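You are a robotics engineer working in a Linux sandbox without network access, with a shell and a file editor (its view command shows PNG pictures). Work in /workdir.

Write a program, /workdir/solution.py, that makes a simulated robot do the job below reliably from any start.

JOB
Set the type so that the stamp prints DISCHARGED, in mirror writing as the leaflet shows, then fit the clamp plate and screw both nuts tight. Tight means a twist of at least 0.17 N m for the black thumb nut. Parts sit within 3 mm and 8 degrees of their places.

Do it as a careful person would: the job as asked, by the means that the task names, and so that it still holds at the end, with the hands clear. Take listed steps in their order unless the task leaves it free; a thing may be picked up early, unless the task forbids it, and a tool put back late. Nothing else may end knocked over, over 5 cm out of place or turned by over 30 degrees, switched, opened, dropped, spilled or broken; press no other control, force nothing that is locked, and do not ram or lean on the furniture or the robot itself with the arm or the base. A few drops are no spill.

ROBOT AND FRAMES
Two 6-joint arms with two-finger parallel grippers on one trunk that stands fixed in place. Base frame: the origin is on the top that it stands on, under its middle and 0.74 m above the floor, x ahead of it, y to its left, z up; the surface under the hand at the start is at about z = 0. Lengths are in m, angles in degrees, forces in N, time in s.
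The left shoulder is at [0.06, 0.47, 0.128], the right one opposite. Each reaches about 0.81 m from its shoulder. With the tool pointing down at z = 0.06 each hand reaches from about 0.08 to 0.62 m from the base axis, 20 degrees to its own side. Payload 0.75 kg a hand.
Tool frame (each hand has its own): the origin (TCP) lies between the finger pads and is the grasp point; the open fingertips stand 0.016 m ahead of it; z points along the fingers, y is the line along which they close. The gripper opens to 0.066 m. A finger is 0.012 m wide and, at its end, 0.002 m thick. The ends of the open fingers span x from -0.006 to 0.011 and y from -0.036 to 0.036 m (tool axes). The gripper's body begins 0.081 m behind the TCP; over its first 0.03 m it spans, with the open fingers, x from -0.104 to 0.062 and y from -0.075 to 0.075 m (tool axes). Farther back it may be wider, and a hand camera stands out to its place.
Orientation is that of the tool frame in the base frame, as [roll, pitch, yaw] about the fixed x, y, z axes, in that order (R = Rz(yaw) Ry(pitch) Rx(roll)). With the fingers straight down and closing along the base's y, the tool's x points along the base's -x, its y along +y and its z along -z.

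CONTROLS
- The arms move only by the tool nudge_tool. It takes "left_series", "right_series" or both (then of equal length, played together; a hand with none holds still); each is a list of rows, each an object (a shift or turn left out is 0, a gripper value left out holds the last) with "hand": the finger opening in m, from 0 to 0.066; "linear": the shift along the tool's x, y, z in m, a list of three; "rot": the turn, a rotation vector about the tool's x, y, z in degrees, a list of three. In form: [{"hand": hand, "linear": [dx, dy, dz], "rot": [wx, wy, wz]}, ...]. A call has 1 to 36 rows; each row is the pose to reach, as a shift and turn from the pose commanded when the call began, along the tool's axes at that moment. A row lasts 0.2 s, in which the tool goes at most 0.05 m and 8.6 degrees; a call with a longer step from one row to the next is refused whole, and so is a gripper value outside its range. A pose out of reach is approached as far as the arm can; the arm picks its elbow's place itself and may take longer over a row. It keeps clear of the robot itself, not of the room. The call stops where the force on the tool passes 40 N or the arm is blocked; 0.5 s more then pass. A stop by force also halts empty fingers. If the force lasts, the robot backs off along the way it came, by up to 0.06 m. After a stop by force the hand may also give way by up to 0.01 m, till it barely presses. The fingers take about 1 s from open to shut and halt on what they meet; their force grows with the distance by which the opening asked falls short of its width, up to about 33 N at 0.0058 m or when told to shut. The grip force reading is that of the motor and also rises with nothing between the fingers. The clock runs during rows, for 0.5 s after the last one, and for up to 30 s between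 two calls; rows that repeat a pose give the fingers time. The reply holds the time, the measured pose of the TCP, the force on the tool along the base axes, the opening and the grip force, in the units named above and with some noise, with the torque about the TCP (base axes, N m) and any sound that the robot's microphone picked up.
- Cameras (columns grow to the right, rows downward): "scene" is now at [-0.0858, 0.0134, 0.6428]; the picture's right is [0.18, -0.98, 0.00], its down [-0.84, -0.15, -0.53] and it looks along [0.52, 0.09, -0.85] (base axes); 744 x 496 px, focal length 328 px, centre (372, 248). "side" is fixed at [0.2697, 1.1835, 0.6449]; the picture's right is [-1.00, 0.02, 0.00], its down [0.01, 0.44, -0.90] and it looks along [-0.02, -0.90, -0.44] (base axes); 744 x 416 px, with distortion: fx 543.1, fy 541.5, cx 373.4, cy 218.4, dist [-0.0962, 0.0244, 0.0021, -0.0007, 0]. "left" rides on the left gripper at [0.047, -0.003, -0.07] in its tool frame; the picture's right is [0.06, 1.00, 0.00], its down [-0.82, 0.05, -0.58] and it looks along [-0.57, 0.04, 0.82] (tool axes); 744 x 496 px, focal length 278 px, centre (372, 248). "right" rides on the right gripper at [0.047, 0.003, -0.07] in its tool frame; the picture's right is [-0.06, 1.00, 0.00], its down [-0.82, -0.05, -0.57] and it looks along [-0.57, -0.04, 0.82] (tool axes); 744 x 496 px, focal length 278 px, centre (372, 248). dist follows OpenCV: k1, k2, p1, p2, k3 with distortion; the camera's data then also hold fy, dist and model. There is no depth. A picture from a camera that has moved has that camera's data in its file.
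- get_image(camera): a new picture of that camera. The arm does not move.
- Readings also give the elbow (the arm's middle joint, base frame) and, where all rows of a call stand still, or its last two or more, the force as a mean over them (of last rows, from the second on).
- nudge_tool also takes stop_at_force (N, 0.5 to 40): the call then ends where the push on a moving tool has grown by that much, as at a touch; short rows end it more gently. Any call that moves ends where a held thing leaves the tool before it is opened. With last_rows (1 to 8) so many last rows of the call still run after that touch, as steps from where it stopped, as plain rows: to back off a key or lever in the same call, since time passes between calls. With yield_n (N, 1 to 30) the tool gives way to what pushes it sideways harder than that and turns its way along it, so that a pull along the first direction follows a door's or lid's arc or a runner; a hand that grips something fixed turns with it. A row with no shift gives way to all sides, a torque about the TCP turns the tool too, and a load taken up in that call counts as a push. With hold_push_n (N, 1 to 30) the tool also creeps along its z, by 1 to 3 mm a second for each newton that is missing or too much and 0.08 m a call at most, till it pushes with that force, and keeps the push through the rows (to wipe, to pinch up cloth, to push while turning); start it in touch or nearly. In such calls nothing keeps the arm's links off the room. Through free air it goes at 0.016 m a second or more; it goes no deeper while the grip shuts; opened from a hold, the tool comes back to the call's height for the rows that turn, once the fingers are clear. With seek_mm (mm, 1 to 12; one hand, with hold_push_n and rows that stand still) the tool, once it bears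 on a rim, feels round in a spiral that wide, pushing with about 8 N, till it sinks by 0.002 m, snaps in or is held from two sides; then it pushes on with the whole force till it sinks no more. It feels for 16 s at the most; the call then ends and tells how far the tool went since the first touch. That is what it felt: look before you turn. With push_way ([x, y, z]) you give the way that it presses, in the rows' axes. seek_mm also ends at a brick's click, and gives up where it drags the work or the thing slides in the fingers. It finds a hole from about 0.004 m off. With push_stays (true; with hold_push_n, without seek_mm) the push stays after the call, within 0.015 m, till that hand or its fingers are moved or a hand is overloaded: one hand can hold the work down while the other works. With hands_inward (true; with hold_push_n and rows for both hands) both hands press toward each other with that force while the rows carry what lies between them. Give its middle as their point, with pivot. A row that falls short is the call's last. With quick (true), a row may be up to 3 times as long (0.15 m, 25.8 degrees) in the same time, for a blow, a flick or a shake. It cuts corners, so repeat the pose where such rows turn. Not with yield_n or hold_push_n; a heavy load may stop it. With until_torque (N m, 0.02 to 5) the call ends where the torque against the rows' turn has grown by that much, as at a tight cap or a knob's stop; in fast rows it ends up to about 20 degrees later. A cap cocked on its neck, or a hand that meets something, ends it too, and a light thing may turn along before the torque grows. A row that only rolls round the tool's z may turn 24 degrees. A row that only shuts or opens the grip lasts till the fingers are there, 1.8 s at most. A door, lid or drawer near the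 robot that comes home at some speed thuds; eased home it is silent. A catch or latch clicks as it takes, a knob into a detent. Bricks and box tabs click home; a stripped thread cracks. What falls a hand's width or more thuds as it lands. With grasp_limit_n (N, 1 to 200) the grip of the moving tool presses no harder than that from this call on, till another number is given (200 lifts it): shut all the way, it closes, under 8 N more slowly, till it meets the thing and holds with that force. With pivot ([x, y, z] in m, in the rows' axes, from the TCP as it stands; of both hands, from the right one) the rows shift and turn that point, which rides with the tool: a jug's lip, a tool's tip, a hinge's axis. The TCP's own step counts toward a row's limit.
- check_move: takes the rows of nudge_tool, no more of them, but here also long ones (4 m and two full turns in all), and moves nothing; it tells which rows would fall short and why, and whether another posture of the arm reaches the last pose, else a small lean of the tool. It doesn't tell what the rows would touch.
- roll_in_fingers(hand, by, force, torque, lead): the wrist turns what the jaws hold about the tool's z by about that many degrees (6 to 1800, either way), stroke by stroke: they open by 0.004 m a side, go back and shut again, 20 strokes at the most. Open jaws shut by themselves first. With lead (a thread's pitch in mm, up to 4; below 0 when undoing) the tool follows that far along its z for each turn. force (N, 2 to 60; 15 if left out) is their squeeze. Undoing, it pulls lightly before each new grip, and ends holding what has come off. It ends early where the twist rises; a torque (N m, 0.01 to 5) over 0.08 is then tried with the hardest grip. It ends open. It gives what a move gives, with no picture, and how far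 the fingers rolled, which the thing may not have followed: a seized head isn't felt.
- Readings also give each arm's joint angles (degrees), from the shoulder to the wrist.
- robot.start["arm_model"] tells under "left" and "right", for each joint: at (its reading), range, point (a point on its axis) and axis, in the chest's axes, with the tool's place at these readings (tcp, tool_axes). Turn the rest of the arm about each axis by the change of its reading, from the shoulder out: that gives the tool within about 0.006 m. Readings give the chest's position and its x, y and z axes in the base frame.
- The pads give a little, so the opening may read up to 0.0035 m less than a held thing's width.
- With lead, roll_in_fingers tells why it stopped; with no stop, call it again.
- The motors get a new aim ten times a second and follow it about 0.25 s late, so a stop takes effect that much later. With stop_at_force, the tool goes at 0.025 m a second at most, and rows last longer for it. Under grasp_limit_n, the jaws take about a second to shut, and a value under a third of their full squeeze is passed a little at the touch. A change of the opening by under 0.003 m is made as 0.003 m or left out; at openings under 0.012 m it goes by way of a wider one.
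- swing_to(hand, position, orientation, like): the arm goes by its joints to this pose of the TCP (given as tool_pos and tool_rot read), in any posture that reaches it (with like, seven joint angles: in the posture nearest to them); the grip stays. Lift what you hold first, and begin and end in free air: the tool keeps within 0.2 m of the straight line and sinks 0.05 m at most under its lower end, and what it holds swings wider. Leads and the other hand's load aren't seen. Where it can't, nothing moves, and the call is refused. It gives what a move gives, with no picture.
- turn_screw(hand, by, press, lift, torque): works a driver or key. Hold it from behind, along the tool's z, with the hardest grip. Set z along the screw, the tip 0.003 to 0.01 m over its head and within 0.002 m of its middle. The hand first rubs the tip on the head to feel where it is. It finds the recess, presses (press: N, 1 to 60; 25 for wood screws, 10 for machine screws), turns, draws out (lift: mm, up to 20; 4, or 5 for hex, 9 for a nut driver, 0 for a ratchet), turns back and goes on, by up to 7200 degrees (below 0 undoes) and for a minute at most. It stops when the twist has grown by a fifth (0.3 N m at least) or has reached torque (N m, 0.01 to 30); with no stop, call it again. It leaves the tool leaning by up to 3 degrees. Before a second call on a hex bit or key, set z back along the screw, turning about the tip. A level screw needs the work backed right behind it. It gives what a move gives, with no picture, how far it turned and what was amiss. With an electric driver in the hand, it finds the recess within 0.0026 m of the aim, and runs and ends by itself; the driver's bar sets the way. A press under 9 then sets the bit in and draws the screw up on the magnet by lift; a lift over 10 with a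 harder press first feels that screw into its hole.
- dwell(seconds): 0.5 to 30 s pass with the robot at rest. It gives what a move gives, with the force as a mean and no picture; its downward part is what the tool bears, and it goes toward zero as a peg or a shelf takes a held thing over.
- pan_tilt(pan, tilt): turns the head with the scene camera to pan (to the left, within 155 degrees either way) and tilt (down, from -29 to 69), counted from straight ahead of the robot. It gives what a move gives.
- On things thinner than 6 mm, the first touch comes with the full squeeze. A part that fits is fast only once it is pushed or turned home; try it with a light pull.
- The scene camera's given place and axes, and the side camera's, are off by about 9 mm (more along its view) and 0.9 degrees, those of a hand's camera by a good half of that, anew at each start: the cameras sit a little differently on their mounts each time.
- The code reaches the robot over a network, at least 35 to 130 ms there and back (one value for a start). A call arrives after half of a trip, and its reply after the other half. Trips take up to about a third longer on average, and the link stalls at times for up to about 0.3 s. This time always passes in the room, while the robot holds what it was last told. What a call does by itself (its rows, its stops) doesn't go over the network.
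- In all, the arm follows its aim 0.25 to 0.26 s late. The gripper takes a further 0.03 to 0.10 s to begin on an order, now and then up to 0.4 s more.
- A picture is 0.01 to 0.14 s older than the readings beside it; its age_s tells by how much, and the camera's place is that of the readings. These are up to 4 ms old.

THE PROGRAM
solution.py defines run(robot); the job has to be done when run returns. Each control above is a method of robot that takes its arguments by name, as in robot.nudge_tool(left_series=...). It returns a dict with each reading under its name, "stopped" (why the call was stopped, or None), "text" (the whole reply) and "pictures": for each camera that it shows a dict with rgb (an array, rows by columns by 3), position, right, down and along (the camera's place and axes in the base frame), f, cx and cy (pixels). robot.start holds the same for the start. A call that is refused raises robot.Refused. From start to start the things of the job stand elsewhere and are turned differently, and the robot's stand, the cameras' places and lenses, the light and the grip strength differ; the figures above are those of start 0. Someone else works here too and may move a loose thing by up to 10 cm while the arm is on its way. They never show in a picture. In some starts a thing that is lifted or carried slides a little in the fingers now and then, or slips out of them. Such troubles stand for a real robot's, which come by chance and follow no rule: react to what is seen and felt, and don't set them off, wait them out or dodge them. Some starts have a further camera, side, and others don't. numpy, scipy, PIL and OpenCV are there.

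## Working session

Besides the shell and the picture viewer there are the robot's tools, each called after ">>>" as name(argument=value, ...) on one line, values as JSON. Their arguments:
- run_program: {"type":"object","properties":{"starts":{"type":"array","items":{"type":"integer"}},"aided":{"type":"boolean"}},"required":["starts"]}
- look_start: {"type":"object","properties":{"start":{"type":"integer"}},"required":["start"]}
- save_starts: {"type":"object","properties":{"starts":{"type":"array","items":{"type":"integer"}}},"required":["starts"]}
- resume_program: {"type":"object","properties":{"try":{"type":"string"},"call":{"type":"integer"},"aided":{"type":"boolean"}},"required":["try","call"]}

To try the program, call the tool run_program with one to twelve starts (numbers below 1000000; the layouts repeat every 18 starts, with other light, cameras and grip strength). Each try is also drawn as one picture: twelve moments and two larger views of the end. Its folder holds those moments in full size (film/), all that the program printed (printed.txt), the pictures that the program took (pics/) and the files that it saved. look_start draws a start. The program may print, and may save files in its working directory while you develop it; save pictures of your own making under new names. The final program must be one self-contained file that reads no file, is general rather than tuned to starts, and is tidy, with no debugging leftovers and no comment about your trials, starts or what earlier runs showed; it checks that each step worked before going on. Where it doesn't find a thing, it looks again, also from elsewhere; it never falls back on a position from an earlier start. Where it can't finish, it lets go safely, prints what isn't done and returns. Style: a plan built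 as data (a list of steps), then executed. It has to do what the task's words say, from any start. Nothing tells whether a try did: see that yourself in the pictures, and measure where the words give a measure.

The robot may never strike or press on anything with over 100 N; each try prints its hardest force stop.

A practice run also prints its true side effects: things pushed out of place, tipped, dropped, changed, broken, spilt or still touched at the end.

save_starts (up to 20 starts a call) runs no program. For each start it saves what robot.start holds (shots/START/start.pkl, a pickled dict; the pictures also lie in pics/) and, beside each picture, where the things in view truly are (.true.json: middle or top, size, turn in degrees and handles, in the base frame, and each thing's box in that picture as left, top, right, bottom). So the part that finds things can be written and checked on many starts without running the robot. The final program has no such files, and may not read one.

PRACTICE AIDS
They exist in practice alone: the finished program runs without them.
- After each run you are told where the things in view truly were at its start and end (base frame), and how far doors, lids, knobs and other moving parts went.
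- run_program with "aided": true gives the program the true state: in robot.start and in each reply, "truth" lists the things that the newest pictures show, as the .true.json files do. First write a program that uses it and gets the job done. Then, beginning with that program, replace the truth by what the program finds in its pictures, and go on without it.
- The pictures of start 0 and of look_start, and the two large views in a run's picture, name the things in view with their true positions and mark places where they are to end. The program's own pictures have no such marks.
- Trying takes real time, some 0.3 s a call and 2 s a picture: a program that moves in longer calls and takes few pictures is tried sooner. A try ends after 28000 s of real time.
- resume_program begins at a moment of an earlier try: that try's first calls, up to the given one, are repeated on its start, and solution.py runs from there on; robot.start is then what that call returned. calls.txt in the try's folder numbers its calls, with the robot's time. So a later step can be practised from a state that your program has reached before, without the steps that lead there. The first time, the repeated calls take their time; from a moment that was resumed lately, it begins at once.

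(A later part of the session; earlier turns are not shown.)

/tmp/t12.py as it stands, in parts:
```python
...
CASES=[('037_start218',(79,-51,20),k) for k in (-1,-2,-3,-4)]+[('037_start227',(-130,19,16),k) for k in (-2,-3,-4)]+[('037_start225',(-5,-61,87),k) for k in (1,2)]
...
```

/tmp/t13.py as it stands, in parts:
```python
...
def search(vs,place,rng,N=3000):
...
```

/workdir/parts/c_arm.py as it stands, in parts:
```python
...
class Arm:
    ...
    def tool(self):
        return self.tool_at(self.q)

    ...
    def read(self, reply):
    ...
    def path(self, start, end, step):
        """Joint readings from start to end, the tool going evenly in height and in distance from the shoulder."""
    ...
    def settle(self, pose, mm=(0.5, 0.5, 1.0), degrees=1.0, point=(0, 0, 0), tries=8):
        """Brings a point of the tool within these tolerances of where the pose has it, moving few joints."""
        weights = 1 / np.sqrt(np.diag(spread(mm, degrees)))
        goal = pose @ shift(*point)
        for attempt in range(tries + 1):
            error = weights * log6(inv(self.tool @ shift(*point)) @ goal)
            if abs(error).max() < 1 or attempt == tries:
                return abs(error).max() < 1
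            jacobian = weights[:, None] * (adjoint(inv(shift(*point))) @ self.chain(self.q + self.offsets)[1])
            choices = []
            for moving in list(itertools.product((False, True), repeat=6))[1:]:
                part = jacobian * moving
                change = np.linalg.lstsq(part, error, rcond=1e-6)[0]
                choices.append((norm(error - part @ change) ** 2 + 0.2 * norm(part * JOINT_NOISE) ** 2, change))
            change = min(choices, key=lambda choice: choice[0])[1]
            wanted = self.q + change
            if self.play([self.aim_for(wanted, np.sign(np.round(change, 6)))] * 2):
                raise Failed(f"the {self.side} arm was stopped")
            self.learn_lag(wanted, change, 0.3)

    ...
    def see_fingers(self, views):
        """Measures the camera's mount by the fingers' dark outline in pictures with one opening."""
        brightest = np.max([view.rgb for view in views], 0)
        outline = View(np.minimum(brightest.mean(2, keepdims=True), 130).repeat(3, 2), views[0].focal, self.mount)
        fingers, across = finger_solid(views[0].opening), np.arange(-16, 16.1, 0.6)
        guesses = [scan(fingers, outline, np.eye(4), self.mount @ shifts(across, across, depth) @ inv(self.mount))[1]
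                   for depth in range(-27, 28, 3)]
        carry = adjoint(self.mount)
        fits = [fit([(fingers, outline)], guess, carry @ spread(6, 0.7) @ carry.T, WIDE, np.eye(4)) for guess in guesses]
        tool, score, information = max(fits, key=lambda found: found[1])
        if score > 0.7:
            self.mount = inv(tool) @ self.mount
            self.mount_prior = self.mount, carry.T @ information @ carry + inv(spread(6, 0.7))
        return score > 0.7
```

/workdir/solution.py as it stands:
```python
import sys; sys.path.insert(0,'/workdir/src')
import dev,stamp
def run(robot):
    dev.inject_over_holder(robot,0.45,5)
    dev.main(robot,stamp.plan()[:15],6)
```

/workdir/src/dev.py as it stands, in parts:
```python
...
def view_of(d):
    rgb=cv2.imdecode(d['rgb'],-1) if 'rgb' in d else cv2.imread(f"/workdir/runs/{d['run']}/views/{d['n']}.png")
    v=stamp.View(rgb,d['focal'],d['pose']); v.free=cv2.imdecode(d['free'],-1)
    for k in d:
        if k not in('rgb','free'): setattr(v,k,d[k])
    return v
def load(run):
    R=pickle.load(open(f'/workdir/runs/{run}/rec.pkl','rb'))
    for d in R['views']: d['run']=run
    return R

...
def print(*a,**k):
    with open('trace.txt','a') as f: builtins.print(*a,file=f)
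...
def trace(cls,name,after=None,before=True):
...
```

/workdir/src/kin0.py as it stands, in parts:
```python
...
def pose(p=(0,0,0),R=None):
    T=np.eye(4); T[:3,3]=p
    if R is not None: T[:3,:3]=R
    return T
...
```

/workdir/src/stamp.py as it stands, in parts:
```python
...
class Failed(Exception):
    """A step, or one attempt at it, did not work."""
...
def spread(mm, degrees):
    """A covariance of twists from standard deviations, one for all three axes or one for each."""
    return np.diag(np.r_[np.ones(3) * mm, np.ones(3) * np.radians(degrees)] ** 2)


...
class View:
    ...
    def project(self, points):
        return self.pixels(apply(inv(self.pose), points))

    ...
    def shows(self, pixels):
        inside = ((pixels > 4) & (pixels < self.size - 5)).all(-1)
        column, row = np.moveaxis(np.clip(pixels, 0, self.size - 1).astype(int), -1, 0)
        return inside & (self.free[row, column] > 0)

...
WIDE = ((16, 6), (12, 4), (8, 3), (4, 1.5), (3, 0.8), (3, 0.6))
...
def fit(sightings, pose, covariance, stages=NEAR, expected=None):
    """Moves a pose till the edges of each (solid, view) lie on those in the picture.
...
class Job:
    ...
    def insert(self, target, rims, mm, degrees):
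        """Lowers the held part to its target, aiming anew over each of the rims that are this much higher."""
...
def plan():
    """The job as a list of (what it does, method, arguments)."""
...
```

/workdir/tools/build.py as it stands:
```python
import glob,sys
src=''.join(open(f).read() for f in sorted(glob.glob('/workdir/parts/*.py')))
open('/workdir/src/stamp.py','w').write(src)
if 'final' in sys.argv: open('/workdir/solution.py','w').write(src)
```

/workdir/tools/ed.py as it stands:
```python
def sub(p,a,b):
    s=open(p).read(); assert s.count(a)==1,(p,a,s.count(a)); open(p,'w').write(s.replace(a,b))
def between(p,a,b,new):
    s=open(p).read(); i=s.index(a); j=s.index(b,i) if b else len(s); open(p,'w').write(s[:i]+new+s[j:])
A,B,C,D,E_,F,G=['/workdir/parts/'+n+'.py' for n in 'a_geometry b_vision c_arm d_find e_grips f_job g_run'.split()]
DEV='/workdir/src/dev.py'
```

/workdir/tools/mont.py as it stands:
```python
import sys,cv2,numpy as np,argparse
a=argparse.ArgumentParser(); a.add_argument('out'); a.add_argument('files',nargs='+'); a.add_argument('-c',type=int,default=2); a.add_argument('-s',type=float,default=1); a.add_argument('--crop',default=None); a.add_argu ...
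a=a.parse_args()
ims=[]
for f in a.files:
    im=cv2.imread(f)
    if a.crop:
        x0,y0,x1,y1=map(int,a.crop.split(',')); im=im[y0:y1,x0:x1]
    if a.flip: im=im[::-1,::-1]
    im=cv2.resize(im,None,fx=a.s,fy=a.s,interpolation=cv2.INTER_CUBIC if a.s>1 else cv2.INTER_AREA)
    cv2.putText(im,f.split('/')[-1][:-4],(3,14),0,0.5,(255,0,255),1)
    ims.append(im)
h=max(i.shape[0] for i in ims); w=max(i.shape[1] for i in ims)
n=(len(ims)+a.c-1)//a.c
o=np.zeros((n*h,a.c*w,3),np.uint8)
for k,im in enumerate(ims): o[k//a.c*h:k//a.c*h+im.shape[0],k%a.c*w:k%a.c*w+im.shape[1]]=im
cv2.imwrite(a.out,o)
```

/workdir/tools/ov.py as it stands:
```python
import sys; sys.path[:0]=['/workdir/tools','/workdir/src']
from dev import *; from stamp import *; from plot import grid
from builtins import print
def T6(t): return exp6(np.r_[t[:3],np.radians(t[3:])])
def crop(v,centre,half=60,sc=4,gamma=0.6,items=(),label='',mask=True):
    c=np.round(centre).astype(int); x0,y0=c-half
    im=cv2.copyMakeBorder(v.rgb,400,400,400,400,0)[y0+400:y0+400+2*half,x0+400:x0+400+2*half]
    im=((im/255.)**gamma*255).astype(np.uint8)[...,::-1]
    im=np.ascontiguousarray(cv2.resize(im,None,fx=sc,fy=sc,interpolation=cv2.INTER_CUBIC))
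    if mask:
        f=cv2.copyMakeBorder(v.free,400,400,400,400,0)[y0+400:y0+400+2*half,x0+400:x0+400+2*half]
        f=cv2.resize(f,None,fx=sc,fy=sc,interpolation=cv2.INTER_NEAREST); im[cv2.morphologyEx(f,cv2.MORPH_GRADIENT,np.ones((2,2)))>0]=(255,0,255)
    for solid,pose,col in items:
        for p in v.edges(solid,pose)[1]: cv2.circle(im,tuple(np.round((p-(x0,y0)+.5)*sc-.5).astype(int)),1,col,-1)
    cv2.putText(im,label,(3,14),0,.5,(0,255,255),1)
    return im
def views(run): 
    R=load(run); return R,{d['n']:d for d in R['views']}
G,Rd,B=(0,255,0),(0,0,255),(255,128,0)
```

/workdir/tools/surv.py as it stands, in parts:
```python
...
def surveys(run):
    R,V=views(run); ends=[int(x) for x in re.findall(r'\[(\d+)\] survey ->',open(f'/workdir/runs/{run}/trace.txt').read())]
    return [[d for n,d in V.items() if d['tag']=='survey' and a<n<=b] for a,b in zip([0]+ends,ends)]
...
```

```bash
cd /workdir; python - <<'E'
import sys; sys.path.insert(0,'tools')
from ed import *
sub(C,'''        fits = [fit([(fingers, outline)], guess, carry @ spread(6, 0.7) @ carry.T, WIDE, np.eye(4)) for guess in guesses]
''','''        doubt = carry @ spread(6, 0.7) @ carry.T
        fits = [fit([(fingers, outline)], guess, doubt, WIDE, np.eye(4)) for guess in guesses]
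''')
sub(C,'''                return abs(error).max() < 1
''','''                return abs(error).max() < 1
            if attempt > 1 and self.tool[2, 3] > pose[2, 3] + 6:
                raise Failed(f"something is in the {self.side} hand's way")
''')
E
python tools/build.py; cat tools/surv.py
cat > /tmp/t20.py <<'E'
import sys; sys.path[:0]=['/workdir/tools','/tmp']
from t12 import *
rows=[]
for run,p,k in [CASES[0],CASES[1],CASES[4],CASES[5],CASES[7],CASES[8]]:
    S=surveys(run); vs=[view_of(d) for d in S[k]]; p=np.array(p,float)
    row=[]
    for v in sorted([v for v in vs if v.shows(v.project(p[None]))[0]],key=lambda v:norm(v.pose[:3,3]-p))[:6]:
        c=v.project(p[None])[0]; im=cv2.getRectSubPix(v.rgb,(80,80),tuple(map(float,c))); row.append(cv2.resize(im,None,fx=2.5,fy=2.5,interpolation=cv2.INTER_CUBIC))
    row+=[np.zeros((200,200,3),np.uint8)]*(6-len(row)); rows.append(np.hstack(row))
cv2.imwrite('v/stray.png',np.vstack(rows)[...,::-1])
E
OMP_NUM_THREADS=1 python /tmp/t20.py
```

```text
import sys; sys.path.insert(0,'/workdir/tools')
from ov import *
import glob,time,re
def surveys(run):
    R,V=views(run); ends=[int(x) for x in re.findall(r'\[(\d+)\] survey ->',open(f'/workdir/runs/{run}/trace.txt').read())]
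    return [[d for n,d in V.items() if d['tag']=='survey' and a<n<=b] for a,b in zip([0]+ends,ends)]
def desc(p):
    if p is None: return 'None'
    q=p.pose; return f"{p.middle.round(1)} yaw{wrap(heading(q,1)-90,180):.1f} n{q[:3,2].round(2)} s{p.score:.2f}"
```

View /workdir/v/stray.png

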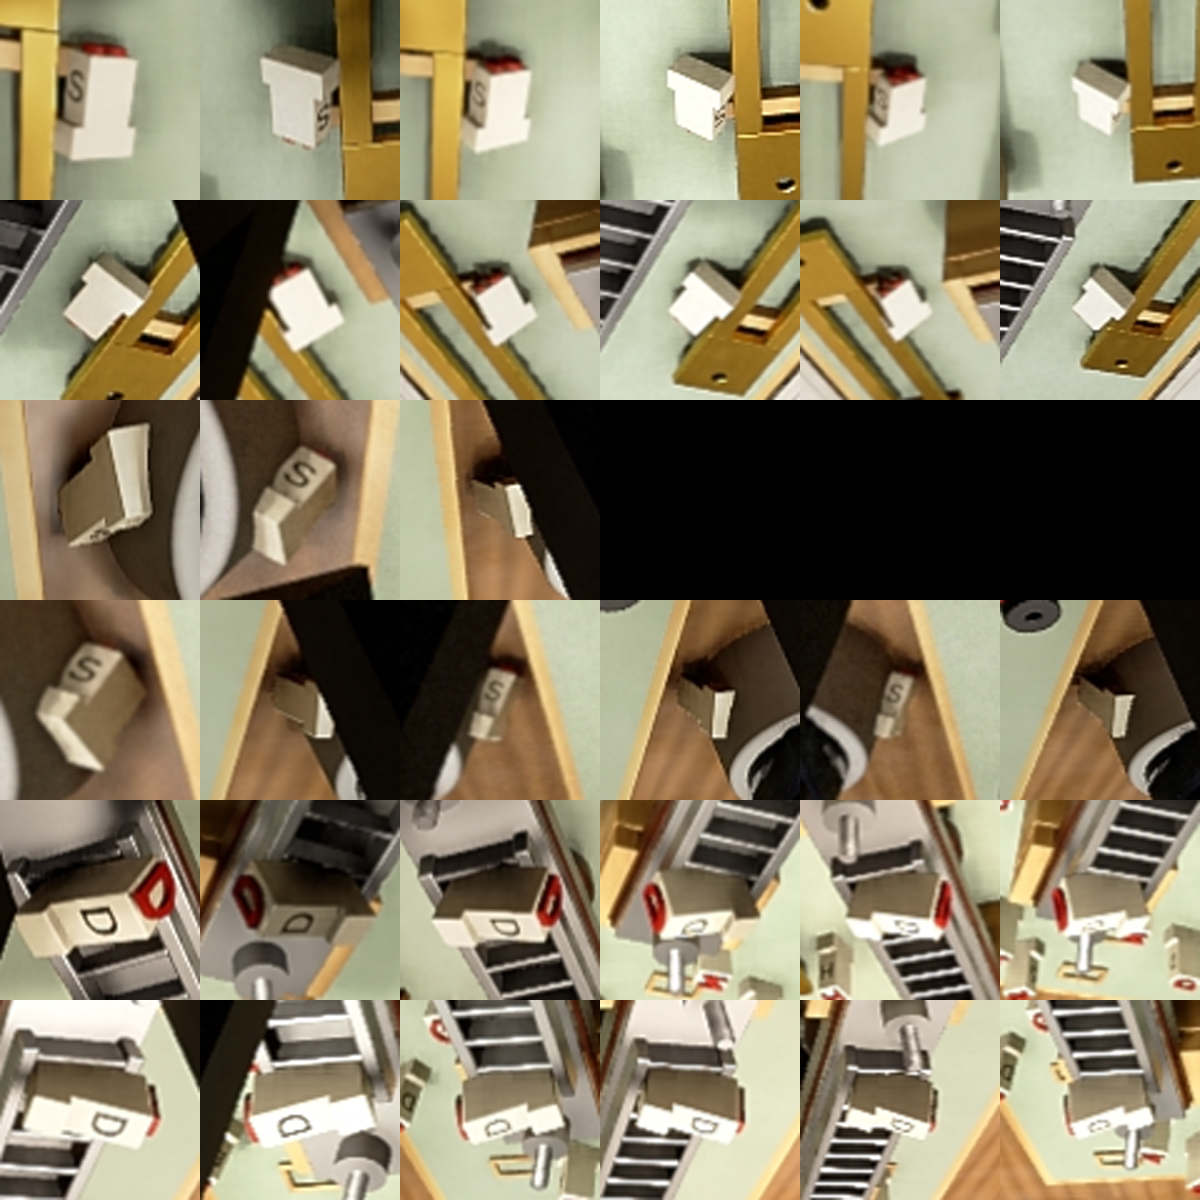

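```bash
cd /workdir; python tools/build.py final; awk 'length>120{print FILENAME": "FNR": "length}' solution.py; python -c "import solution; print(len(solution.plan()))"; cp solution.py /tmp/solution_v38.py; cp -r parts /tmp/parts_v38
```

```text
21
```

>>> run_program(starts=[254,263,256,259,264,267])

```text
start 254: the program ran to its end; ended at 1394 s after 725 calls; force stops 0; side effects: none; picture: runs/038_start254/film.png
truly, at the start (base frame, m): letter d slug middle [0.163, -0.24, 0.025], turned -175.0 degrees; letter i slug middle [0.278, 0.3, 0.025], turned 131.0 degrees; letter s slug middle [0.159, -0.297, 0.025], turned -159.0 degrees; letter c slug middle [0.28, 0.26, 0.025], turned -100.0 degrees; letter h slug middle [0.119, -0.023, 0.025], turned -126.0 degrees; letter a slug middle [0.257, -0.266, 0.025], turned 46.0 degrees; letter r slug middle [0.312, 0.342, 0.025], turned 176.0 degrees; letter g slug middle [0.132, -0.085, 0.025], turned 73.0 degrees; letter e slug middle [0.087, 0.297, 0.025], turned 57.0 degrees; letter d slug middle [0.088, -0.273, 0.025], turned -175.0 degrees; brass clamp plate middle [0.295, 0.025, 0.021], turned -90.0 degrees; black thumb nut middle [0.116, 0.089, 0.016], turned -71.0 degrees; black thumb nut middle [0.261, -0.194, 0.016], turned -158.0 degrees; stamp holder middle [0.185, 0.025, 0.053], turned -90.0 degrees; stamp leaflet middle [0.445, 0.025, 0.133], turned -90.0 degrees; letter n slug middle [0.23, -0.155, 0.025], turned -90.0 degrees
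truly, at the end (base frame, m): letter d slug middle [0.185, 0.086, 0.087], turned -90.0 degrees; letter i slug middle [0.185, -0.023, 0.087], turned 90.0 degrees; letter s slug middle [0.185, -0.009, 0.087], turned 90.0 degrees; letter c slug middle [0.185, 0.004, 0.087], turned -90.0 degrees; letter h slug middle [0.185, 0.018, 0.087], turned 90.0 degrees; letter a slug middle [0.185, 0.031, 0.087], turned -90.0 degrees; letter r slug middle [0.185, 0.045, 0.087], turned -90.0 degrees; letter g slug middle [0.185, 0.059, 0.087], turned -90.0 degrees; letter e slug middle [0.185, 0.072, 0.087], turned -90.0 degrees; letter d slug middle [0.185, -0.036, 0.087], turned -90.0 degrees; brass clamp plate middle [0.185, 0.026, 0.084], turned -90.0 degrees; black thumb nut middle [0.185, 0.123, 0.093], turned 170.0 degrees; black thumb nut middle [0.185, -0.073, 0.093], turned -109.0 degrees; letter t slug middle [0.13, 0.205, 0.025], turned -90.0 degrees; letter n slug middle [0.23, -0.155, 0.025], turned -90.0 degrees
set letter 8, G: the right arm did not get through: stopped in row 5 (right hand): the held thing left the tool; the commanded pose is now the measured one

start 263: the program ran to its end; ended at 1407 s after 720 calls; force stops 0; side effects: none; picture: runs/038_start263/film.png
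truly, at the start (base frame, m): letter d slug middle [0.281, -0.38, 0.006], turned -107.0 degrees; letter i slug middle [0.278, 0.262, 0.025], turned -151.0 degrees; letter s slug middle [0.162, -0.269, 0.025], turned 59.0 degrees; letter c slug middle [0.183, 0.221, 0.025], turned -153.0 degrees; letter h slug middle [0.168, 0.153, 0.025], turned -112.0 degrees; letter a slug middle [0.285, -0.297, 0.025], turned 107.0 degrees; letter r slug middle [0.123, 0.295, 0.025], turned -54.0 degrees; letter g slug middle [0.139, -0.138, 0.025], turned 169.0 degrees; letter e slug middle [0.175, 0.322, 0.006], turned 141.0 degrees; letter d slug middle [0.189, -0.341, 0.025], turned -167.0 degrees; brass clamp plate middle [0.295, -0.025, 0.021], turned -90.0 degrees; black thumb nut middle [0.26, 0.186, 0.016], turned 115.0 degrees; black thumb nut middle [0.11, -0.094, 0.016], turned 174.0 degrees; letter n slug middle [0.23, -0.205, 0.025], turned -90.0 degrees; stamp holder middle [0.185, -0.025, 0.053], turned -90.0 degrees; stamp leaflet middle [0.445, -0.025, 0.133], turned -90.0 degrees
truly, at the end (base frame, m): letter d slug middle [0.185, 0.035, 0.087], turned -90.0 degrees; letter i slug middle [0.185, -0.072, 0.087], turned 91.0 degrees; letter s slug middle [0.184, -0.059, 0.087], turned -90.0 degrees; letter c slug middle [0.185, -0.045, 0.087], turned -90.0 degrees; letter h slug middle [0.185, -0.032, 0.087], turned 90.0 degrees; letter a slug middle [0.185, -0.019, 0.087], turned -90.0 degrees; letter r slug middle [0.185, -0.005, 0.087], turned -89.0 degrees; letter g slug middle [0.185, 0.009, 0.087], turned -90.0 degrees; letter e slug middle [0.185, 0.022, 0.087], turned -90.0 degrees; letter d slug middle [0.185, -0.086, 0.087], turned -90.0 degrees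; brass clamp plate middle [0.184, -0.025, 0.084], turned -90.0 degrees; black thumb nut middle [0.185, 0.073, 0.093], turned -2.0 degrees; black thumb nut middle [0.185, -0.123, 0.093], turned -155.0 degrees; letter n slug middle [0.23, -0.205, 0.025], turned -90.0 degrees; letter t slug middle [0.13, 0.155, 0.025], turned -90.0 degrees

start 256: the program ran to its end; ended at 1462 s after 795 calls; force stops 0; side effects: none; picture: runs/038_start256/film.png
truly, at the start (base frame, m): letter d slug middle [0.432, -0.203, 0.025], turned -160.0 degrees; letter i slug middle [0.459, 0.329, 0.025], turned 18.0 degrees; letter s slug middle [0.436, -0.29, 0.01], turned -173.0 degrees; letter c slug middle [0.251, 0.403, 0.025], turned 135.0 degrees; letter h slug middle [0.449, 0.209, 0.025], turned 116.0 degrees; letter a slug middle [0.408, -0.148, 0.025], turned -80.0 degrees; letter r slug middle [0.524, 0.35, 0.006], turned -84.0 degrees; letter g slug middle [0.42, -0.074, 0.025], turned 52.0 degrees; letter e slug middle [0.337, 0.347, 0.025], turned 147.0 degrees; letter d slug middle [0.199, -0.288, 0.006], turned 96.0 degrees; brass clamp plate middle [0.445, 0.075, 0.021], turned -90.0 degrees; black thumb nut middle [0.39, -0.003, 0.016], turned -96.0 degrees; black thumb nut middle [0.337, -0.108, 0.016], turned -112.0 degrees; stamp holder middle [0.335, 0.075, 0.053], turned -90.0 degrees; letter n slug middle [0.38, -0.105, 0.025], turned -90.0 degrees; letter t slug middle [0.28, 0.255, 0.025], turned -90.0 degrees
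truly, at the end (base frame, m): letter d slug middle [0.335, 0.014, 0.087], turned -90.0 degrees; letter i slug middle [0.335, 0.028, 0.087], turned -90.0 degrees; letter s slug middle [0.335, 0.041, 0.087], turned -90.0 degrees; letter c slug middle [0.335, 0.055, 0.087], turned -90.0 degrees; letter h slug middle [0.335, 0.068, 0.087], turned 90.0 degrees; letter a slug middle [0.335, 0.082, 0.087], turned -90.0 degrees; letter r slug middle [0.335, 0.095, 0.087], turned -90.0 degrees; letter g slug middle [0.335, 0.109, 0.087], turned -90.0 degrees; letter e slug middle [0.336, 0.122, 0.087], turned -90.0 degrees; letter d slug middle [0.336, 0.136, 0.087], turned -90.0 degrees; brass clamp plate middle [0.335, 0.076, 0.084], turned -90.0 degrees; black thumb nut middle [0.335, 0.173, 0.093], turned 153.0 degrees; black thumb nut middle [0.335, -0.023, 0.093], turned -78.0 degrees; letter t slug middle [0.28, 0.255, 0.025], turned -90.0 degrees; seal press leaflet middle [0.569, -0.809, 0.398], turned -90.0 degrees; letter n slug middle [0.38, -0.105, 0.025], turned -90.0 degrees

start 259: the program ran to its end; ended at 1386 s after 769 calls; force stops 0; side effects: none; picture: runs/038_start259/film.png
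truly, at the start (base frame, m): letter d slug middle [0.152, -0.334, 0.006], turned 127.0 degrees; letter i slug middle [0.306, 0.326, 0.025], turned 24.0 degrees; letter s slug middle [0.288, -0.261, 0.025], turned -102.0 degrees; letter c slug middle [0.18, 0.286, 0.025], turned -158.0 degrees; letter h slug middle [0.124, 0.026, 0.025], turned 77.0 degrees; letter a slug middle [0.094, -0.286, 0.025], turned -128.0 degrees; letter r slug middle [0.265, 0.294, 0.025], turned -56.0 degrees; letter g slug middle [0.115, -0.06, 0.025], turned -100.0 degrees; letter e slug middle [0.227, 0.345, 0.025], turned -167.0 degrees; letter d slug middle [0.093, -0.24, 0.025], turned -109.0 degrees; brass clamp plate middle [0.295, 0.025, 0.021], turned -90.0 degrees; black thumb nut middle [0.176, 0.214, 0.016], turned -161.0 degrees; black thumb nut middle [0.139, -0.121, 0.016], turned 179.0 degrees; stamp leaflet middle [0.445, 0.025, 0.133], turned -90.0 degrees; stamp holder middle [0.185, 0.025, 0.053], turned -90.0 degrees; letter n slug middle [0.23, -0.155, 0.025], turned -90.0 degrees
truly, at the end (base frame, m): letter d slug middle [0.185, 0.086, 0.087], turned -90.0 degrees; letter i slug middle [0.185, -0.022, 0.087], turned -90.0 degrees; letter s slug middle [0.185, -0.009, 0.087], turned 90.0 degrees; letter c slug middle [0.185, 0.005, 0.087], turned -90.0 degrees; letter h slug middle [0.185, 0.018, 0.087], turned -90.0 degrees; letter a slug middle [0.185, 0.032, 0.087], turned -90.0 degrees; letter r slug middle [0.185, 0.045, 0.087], turned -90.0 degrees; letter g slug middle [0.185, 0.059, 0.087], turned -90.0 degrees; letter e slug middle [0.185, 0.072, 0.087], turned -90.0 degrees; letter d slug middle [0.185, -0.036, 0.087], turned -90.0 degrees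; brass clamp plate middle [0.185, 0.025, 0.084], turned -90.0 degrees; black thumb nut middle [0.185, 0.123, 0.093], turned 75.0 degrees; black thumb nut middle [0.185, -0.073, 0.093], turned -151.0 degrees; letter t slug middle [0.13, 0.205, 0.025], turned -90.0 degrees; letter n slug middle [0.23, -0.155, 0.025], turned -90.0 degrees

start 264: the program ran to its end; ended at 1351 s after 705 calls; force stops 0; side effects: none; picture: runs/038_start264/film.png
truly, at the start (base frame, m): letter d slug middle [0.367, -0.319, 0.025], turned 131.0 degrees; letter i slug middle [0.288, 0.295, 0.025], turned 135.0 degrees; letter s slug middle [0.202, -0.298, 0.025], turned 82.0 degrees; letter c slug middle [0.2, 0.293, 0.025], turned -111.0 degrees; letter h slug middle [0.284, -0.009, 0.025], turned -90.0 degrees; letter a slug middle [0.262, -0.399, 0.006], turned -135.0 degrees; letter r slug middle [0.162, 0.287, 0.025], turned -141.0 degrees; letter g slug middle [0.234, -0.18, 0.025], turned 70.0 degrees; letter e slug middle [0.357, 0.263, 0.025], turned -76.0 degrees; letter d slug middle [0.345, -0.351, 0.025], turned 93.0 degrees; brass clamp plate middle [0.345, -0.025, 0.021], turned -90.0 degrees; black thumb nut middle [0.338, 0.193, 0.016], turned -15.0 degrees; black thumb nut middle [0.3, 0.099, 0.016], turned -82.0 degrees; stamp holder middle [0.235, -0.025, 0.053], turned -90.0 degrees; letter n slug middle [0.28, -0.205, 0.025], turned -90.0 degrees; stamp leaflet middle [0.495, -0.025, 0.133], turned -90.0 degrees
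truly, at the end (base frame, m): letter d slug middle [0.235, -0.086, 0.087], turned -91.0 degrees; letter i slug middle [0.235, -0.072, 0.087], turned 90.0 degrees; letter s slug middle [0.235, -0.059, 0.087], turned -90.0 degrees; letter c slug middle [0.235, -0.045, 0.087], turned -90.0 degrees; letter h slug middle [0.235, -0.032, 0.087], turned -90.0 degrees; letter a slug middle [0.235, -0.018, 0.087], turned -90.0 degrees; letter r slug middle [0.235, -0.005, 0.087], turned -90.0 degrees; letter g slug middle [0.235, 0.009, 0.087], turned -90.0 degrees; letter e slug middle [0.235, 0.022, 0.087], turned -90.0 degrees; letter d slug middle [0.235, 0.036, 0.087], turned -90.0 degrees; brass clamp plate middle [0.235, -0.024, 0.084], turned -90.0 degrees; black thumb nut middle [0.235, 0.073, 0.093], turned -115.0 degrees; black thumb nut middle [0.235, -0.123, 0.093], turned -50.0 degrees; letter n slug middle [0.28, -0.205, 0.025], turned -90.0 degrees; letter t slug middle [0.18, 0.155, 0.025], turned -90.0 degrees

start 267: the program ran to its end; ended at 2239 s after 1211 calls; force stops 0; side effects: none; picture: runs/038_start267/film.png
truly, at the start (base frame, m): letter d slug middle [0.207, -0.31, 0.025], turned -92.0 degrees; letter i slug middle [0.194, 0.234, 0.025], turned 81.0 degrees; letter s slug middle [0.222, -0.265, 0.025], turned -81.0 degrees; letter c slug middle [0.285, 0.237, 0.025], turned -105.0 degrees; letter h slug middle [0.193, 0.112, 0.025], turned 129.0 degrees; letter a slug middle [0.21, -0.344, 0.025], turned 56.0 degrees; letter r slug middle [0.348, 0.271, 0.025], turned -138.0 degrees; letter g slug middle [0.175, -0.077, 0.025], turned 10.0 degrees; letter e slug middle [0.215, 0.332, 0.006], turned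 68.0 degrees; letter d slug middle [0.349, -0.32, 0.025], turned 81.0 degrees; brass clamp plate middle [0.345, -0.025, 0.021], turned -90.0 degrees; black thumb nut middle [0.165, 0.072, 0.016], turned 163.0 degrees; black thumb nut middle [0.18, -0.183, 0.016], turned -131.0 degrees; stamp holder middle [0.235, -0.025, 0.053], turned -90.0 degrees; stamp board middle [0.255, -0.025, 0.032], turned -90.0 degrees; letter n slug middle [0.28, -0.205, 0.025], turned -90.0 degrees
truly, at the end (base frame, m): letter d slug middle [0.235, 0.035, 0.087], turned -90.0 degrees; letter i slug middle [0.235, -0.073, 0.087], turned -90.0 degrees; letter s slug middle [0.235, -0.059, 0.087], turned -90.0 degrees; letter c slug middle [0.235, -0.046, 0.087], turned -90.0 degrees; letter h slug middle [0.235, -0.032, 0.087], turned 90.0 degrees; letter a slug middle [0.235, -0.019, 0.087], turned -90.0 degrees; letter r slug middle [0.235, -0.005, 0.087], turned -90.0 degrees; letter g slug middle [0.235, 0.008, 0.087], turned -90.0 degrees; letter e slug middle [0.235, 0.021, 0.087], turned -90.0 degrees; letter d slug middle [0.235, -0.086, 0.087], turned -90.0 degrees; brass clamp plate middle [0.235, -0.026, 0.084], turned -90.0 degrees; black thumb nut middle [0.235, 0.072, 0.093], turned 69.0 degrees; black thumb nut middle [0.235, -0.124, 0.093], turned -54.0 degrees; letter n slug middle [0.28, -0.205, 0.025], turned -90.0 degrees; letter t slug middle [0.18, 0.155, 0.025], turned -90.0 degrees
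set letter 3, S: the right arm did not get through: stopped in row 9 (right hand): the held thing left the tool; the commanded pose is now the measured one
set letter 7, R: the left arm did not get through: stopped in row 11 (left hand): the held thing left the tool; the commanded pose is now the measured one
set letter 7, R: the left arm did not get through: stopped in row 23 (left hand): the held thing left the tool; the commanded pose is now the measured one
set letter 9, E: the left arm did not get through: stopped in row 18 (left hand): the held thing left the tool; the commanded pose is now the measured one
tighten the right nut: a nut is not on its stud
tighten the right nut: there is no way to take a nut
tighten the right nut: the right arm did not get through: stopped in row 31 (right hand): the held thing left the tool; the commanded pose is now the measured one
```

View /workdir/runs/038_start267/film.png

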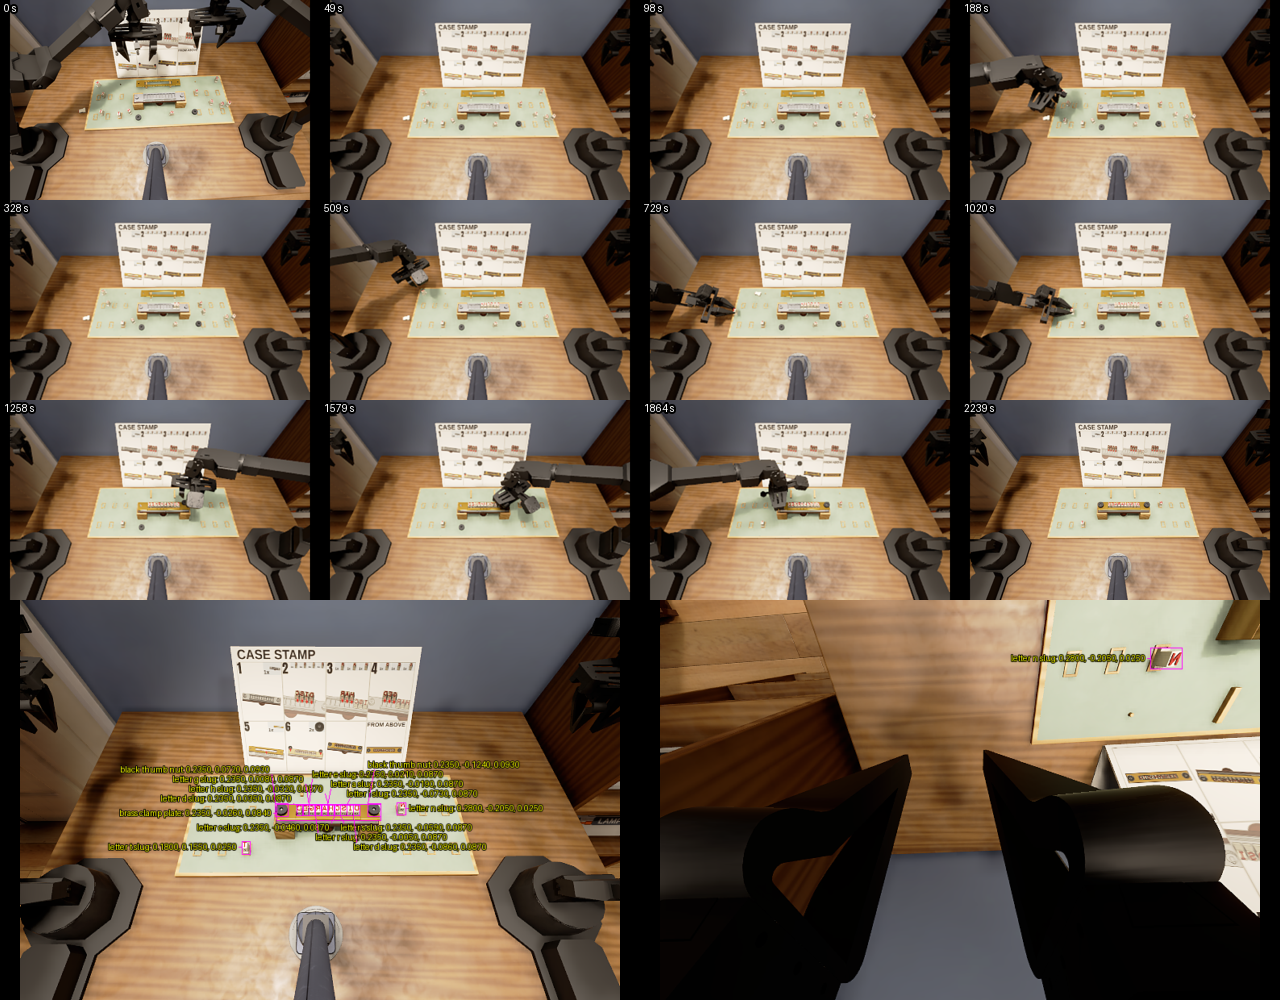

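```bash
cd /workdir; ls runs/038_start267 runs/038_start267/pics | head -30; ls runs/038_start267/pics | wc -l; grep -n -i "left the tool\|thud\|stopped" runs/038_start267/calls.txt | cut -c1-220 | head -20; sed -n 1,5p runs/038_start267/calls.txt | cut -c1-250
```

```text
runs/038_start267:
calls.txt
film
film.png
pics
printed.txt
solution.py

runs/038_start267/pics:
000_left.json
000_left.png
000_right.json
000_right.png
000_scene.json
000_scene.png
000_side.json
000_side.png
008_scene.json
008_scene.png
011_left.json
011_left.png
013_left.json
013_left.png
016_left.json
016_left.png
019_left.json
019_left.png
022_left.json
022_left.png
026_right.json
612
1 0.8 s swing_to
2 6.2 s nudge_tool
3 7.0 s swing_to
4 10.6 s nudge_tool
5 11.7 s pan_tilt
```

```bash
cd /workdir; cmp solution.py /tmp/solution_v38.py && echo same; awk '{t=$2+0} t>1290 && t<1720' runs/038_start267/calls.txt | awk '{printf "%s:%s:%s ", $1,$2,substr($4,1,5)}' | fold -w 200; echo; ls runs/038_start267/pics | grep png | awk -F_ '$1+0>700 && $1+0<1000' | tr '\n' ' '
```

```text
same
782:1290.1:nudge 783:1291.6:nudge 784:1296.9:nudge 785:1296.9:get_i 786:1298.7:nudge 787:1298.8:get_i 788:1300.5:nudge 789:1300.6:get_i 790:1302.3:nudge 791:1302.4:get_i 792:1304.4:nudge 793:1304.7:ge
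t_i 794:1306.4:nudge 795:1306.5:get_i 796:1308.2:nudge 797:1308.3:get_i 798:1310.0:nudge 799:1310.1:get_i 800:1316.5:nudge 801:1322.1:nudge 802:1322.2:get_i 803:1323.9:nudge 804:1324.0:get_i 805:1325.
7:nudge 806:1325.8:get_i 807:1327.8:nudge 808:1327.9:get_i 809:1329.9:nudge 810:1329.9:get_i 811:1331.9:nudge 812:1332.0:get_i 813:1351.6:nudge 814:1352.5:nudge 815:1353.9:nudge 816:1354.0:get_i 817:1
356.0:nudge 818:1356.0:get_i 819:1357.8:nudge 820:1357.8:get_i 821:1359.6:nudge 822:1359.7:get_i 823:1361.5:nudge 824:1361.5:get_i 825:1363.3:nudge 826:1363.3:get_i 827:1365.1:nudge 828:1365.1:get_i 8
29:1371.5:nudge 830:1377.1:nudge 831:1377.2:get_i 832:1378.9:nudge 833:1379.0:get_i 834:1380.7:nudge 835:1380.7:get_i 836:1382.7:nudge 837:1382.8:get_i 838:1384.7:nudge 839:1384.8:get_i 840:1386.8:nud
ge 841:1386.8:get_i 842:1388.8:nudge 843:1388.9:get_i 844:1406.4:check 845:1406.6:check 846:1414.5:nudge 847:1419.5:nudge 848:1420.2:swing 849:1420.3:get_i 850:1421.4:nudge 851:1421.5:get_i 852:1423.5
:nudge 853:1425.0:nudge 854:1426.6:nudge 855:1426.7:get_i 856:1433.5:nudge 857:1435.1:nudge 858:1436.7:nudge 859:1437.5:swing 860:1442.3:nudge 861:1442.3:get_i 862:1444.1:nudge 863:1444.1:get_i 864:14
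46.0:nudge 865:1446.1:get_i 866:1448.1:nudge 867:1448.2:get_i 868:1449.9:nudge 869:1450.0:get_i 870:1451.8:nudge 871:1451.8:get_i 872:1453.6:nudge 873:1453.6:get_i 874:1460.0:nudge 875:1466.0:nudge 87
6:1466.1:get_i 877:1467.8:nudge 878:1467.9:get_i 879:1469.7:nudge 880:1469.7:get_i 881:1471.5:nudge 882:1471.5:get_i 883:1473.6:nudge 884:1473.6:get_i 885:1475.6:nudge 886:1475.6:get_i 887:1477.6:nudg
e 888:1477.7:get_i 889:1493.3:nudge 890:1493.4:check 891:1493.5:check 892:1497.6:nudge 893:1498.4:swing 894:1498.4:get_i 895:1499.5:nudge 896:1499.5:get_i 897:1501.4:nudge 898:1503.0:nudge 899:1504.6:
nudge 900:1504.7:get_i 901:1507.4:nudge 902:1508.2:swing 903:1508.2:get_i 904:1509.7:nudge 905:1509.8:get_i 906:1510.9:nudge 907:1511.8:nudge 908:1512.8:nudge 909:1513.8:nudge 910:1514.8:nudge 911:151
5.7:nudge 912:1516.7:nudge 913:1517.7:nudge 914:1519.0:nudge 915:1535.8:nudge 916:1536.5:swing 917:1537.7:nudge 918:1541.4:nudge 919:1542.2:swing 920:1543.9:nudge 921:1551.8:nudge 922:1551.9:get_i 923
:1553.0:nudge 924:1554.9:nudge 925:1569.1:nudge 926:1571.1:nudge 927:1578.9:nudge 928:1579.0:get_i 929:1580.0:nudge 930:1582.2:nudge 931:1593.6:nudge 932:1595.2:nudge 933:1602.9:nudge 934:1603.0:get_i
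 935:1604.1:nudge 936:1606.0:nudge 937:1617.0:nudge 938:1619.0:nudge 939:1626.8:nudge 940:1626.8:get_i 941:1627.9:nudge 942:1630.1:nudge 943:1639.9:nudge 944:1641.5:nudge 945:1649.3:nudge 946:1649.4:g
et_i 947:1650.5:nudge 948:1651.5:nudge 949:1653.5:nudge 950:1665.7:nudge 951:1667.2:nudge 952:1675.0:nudge 953:1675.1:get_i 954:1676.2:nudge 955:1677.1:nudge 956:1678.1:nudge 957:1679.1:nudge 958:1681
.0:nudge 959:1694.0:nudge 960:1695.6:nudge 961:1703.4:nudge 962:1703.5:get_i 963:1704.5:nudge 964:1705.5:nudge 965:1706.5:nudge 966:1708.7:nudge 967:1719.8:nudge 
706_right.png 708_right.png 712_right.png 715_right.png 717_right.png 725_right.png 727_right.png 729_right.png 732_left.png 740_right.png 742_right.png 747_right.png 750_right.png 752_right.png 760_right.png 778_right.png 783_right.png 786_right.png 792_right.png 795_right.png 797_right.png 799_right.png 801_right.png 804_right.png 806_right.png 827_right.png 833_right.png 838_right.png 840_right.png 842_right.png 844_right.png 846_right.png 848_right.png 850_right.png 852_right.png 855_left.png 857_left.png 860_left.png 862_left.png 864_left.png 866_left.png 870_left.png 872_left.png 874_left.png 876_left.png 878_left.png 880_left.png 882_left.png 885_right.png 887_right.png 889_right.png 891_right.png 893_right.png 895_right.png 897_right.png 904_right.png 906_right.png 910_right.png 916_right.png 918_right.png 920_right.png 922_right.png 924_right.png 926_right.png 928_right.png 931_left.png 933_left.png 935_left.png 937_left.png 939_left.png 941_left.png 943_left.png 950_right.png 952_right.png 956_right.png 959_right.png 961_right.png 978_right.png 985_right.png 991_right.png 997_right.png 
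```

```bash
cd /workdir/runs/038_start267/pics; awk '$1>=738 && $1<=784' ../calls.txt | awk '{printf "%s:%s:%s ", $1,$2,substr($4,1,5)}' | fold -w 200; python /workdir/tools/mont.py /workdir/v/nut267.png 804_right.png 806_right.png 827_right.png 833_right.png 838_right.png 846_right.png 848_right.png 904_right.png 906_right.png -c 3 --crop 220,60,520,330 -s 1.4
```

```text
738:1200.9:nudge 739:1202.5:nudge 740:1202.6:get_i 741:1205.2:nudge 742:1205.9:swing 743:1206.0:get_i 744:1207.9:nudge 745:1208.0:get_i 746:1210.7:nudge 747:1210.8:get_i 748:1213.5:nudge 749:1213.6:ge
t_i 750:1217.4:nudge 751:1218.1:swing 752:1218.2:get_i 753:1219.9:nudge 754:1220.0:get_i 755:1221.1:nudge 756:1222.0:nudge 757:1223.0:nudge 758:1224.0:nudge 759:1225.3:nudge 760:1238.8:nudge 761:1239.
6:swing 762:1240.4:nudge 763:1241.4:nudge 764:1242.3:nudge 765:1243.3:nudge 766:1248.0:nudge 767:1248.8:swing 768:1250.5:nudge 769:1258.3:nudge 770:1260.5:nudge 771:1261.5:nudge 772:1264.5:nudge 773:1
265.3:nudge 774:1265.3:get_i 775:1266.4:nudge 776:1268.4:nudge 777:1276.2:nudge 778:1277.8:nudge 779:1285.5:nudge 780:1285.6:get_i 781:1288.5:nudge 782:1290.1:nudge 783:1291.6:nudge 784:1296.9:nudge 
```

View /workdir/v/nut267.png

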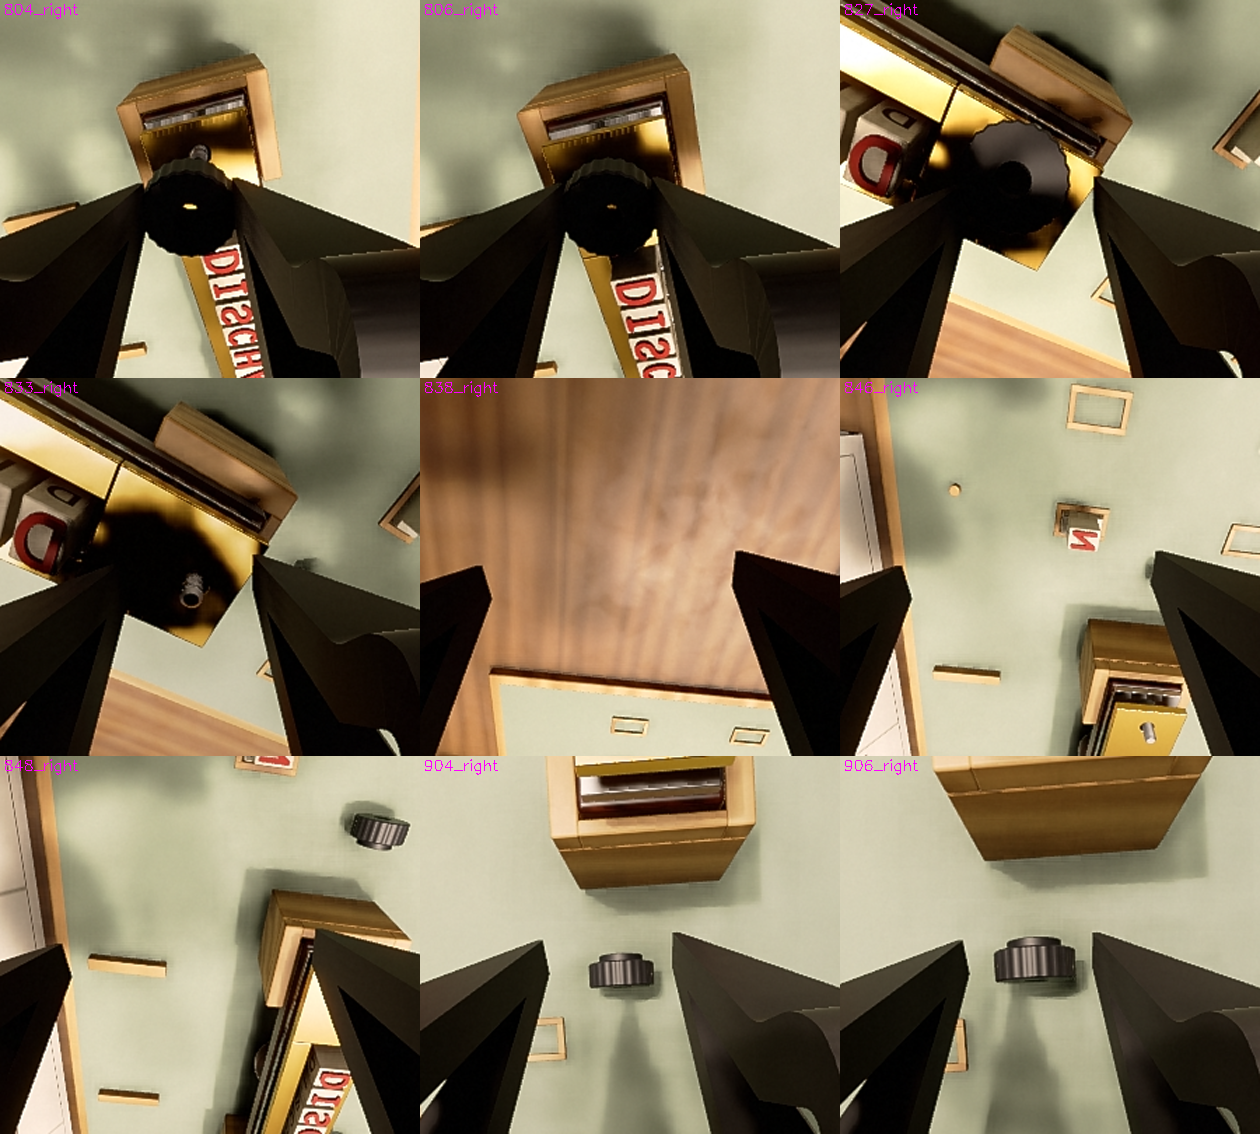

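```bash
cd /workdir; python - <<'E'
import glob,re,json,numpy as np
for f in sorted(glob.glob('runs/0[23]*/trace.txt')):
    if int(f.split('/')[1][:3])<28: continue
    L=open(f).read().split('\n'); innut=False; out=[]
    for l in L:
        if re.search(r'\] start_nut -?1',l): innut=True; cur=''
        if innut:
            m=re.search(r'touch -> (\S+)',l)
            if m: cur+=f' t{m.group(1)}'
            m=re.search(r'seek -> (\w+) \[(.*?)\] \[\[(.*?)\]\]',l)
            if m: cur+=f" S{m.group(1)[0]}{(np.array(m.group(3).split(','),float)*1e3).round(1).tolist()}"
            if 'start_nut -> ' in l or '!!' in l:
                innut=False
                if cur: out.append(cur+('!' if '!!' in l else ''))
    if out: print(f.split('/')[1],' |'.join(out))
for n in ('804','806','827','833'):
    d=json.load(open(f'runs/038_start267/pics/{n}_right.json')); print(n,d['position'],np.round(d['along'],3))
E
```

```text
028_start0  t-2.4 | t0.7 t-2.0
029_start20  t-1.8 | t-1.6
029_start28  t-2.1 | t0.9 t-2.5
029_start30  t0.7 t-2.1 | t-1.6
029_start32  t-2.7 | t-2.1
029_start33  t-1.7 | t-2.2
029_start34  t-1.8 | t-1.9
030_start107  t-2.3 | t-2.5
030_start109  t-2.1 | t-2.6
030_start111  t-2.4 | t-1.7
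030_start112  t-2.5 | t0.6 t-1.9
030_start114  t-2.1 | t-1.6
030_start116  t-1.8 | t-2.2
031_start131  t-1.9 | t-1.5
031_start133  t-2.3 | t-1.6
031_start135  t-2.7 | t-4.8
031_start137  t0.5! | t-2.3
031_start139  t-2.5 | t0.9 t-0.2
033_start202  t0.4 t0.6 t-1.3 t-0.4 | t0.4 t-1.0 t0.2
033_start204  t1.5 t0.6 | t-1.2 t0.3
033_start213  t-0.8 t0.7 | t-1.9
804 [0.2239, -0.1657, 0.2127] [ 0.134  0.547 -0.826]
806 [0.2229, -0.1634, 0.1912] [ 0.13   0.548 -0.826]
827 [0.2749, -0.1009, 0.1731] [-0.5   -0.272 -0.822]
833 [0.2743, -0.1008, 0.173] [-0.507 -0.263 -0.821]
```

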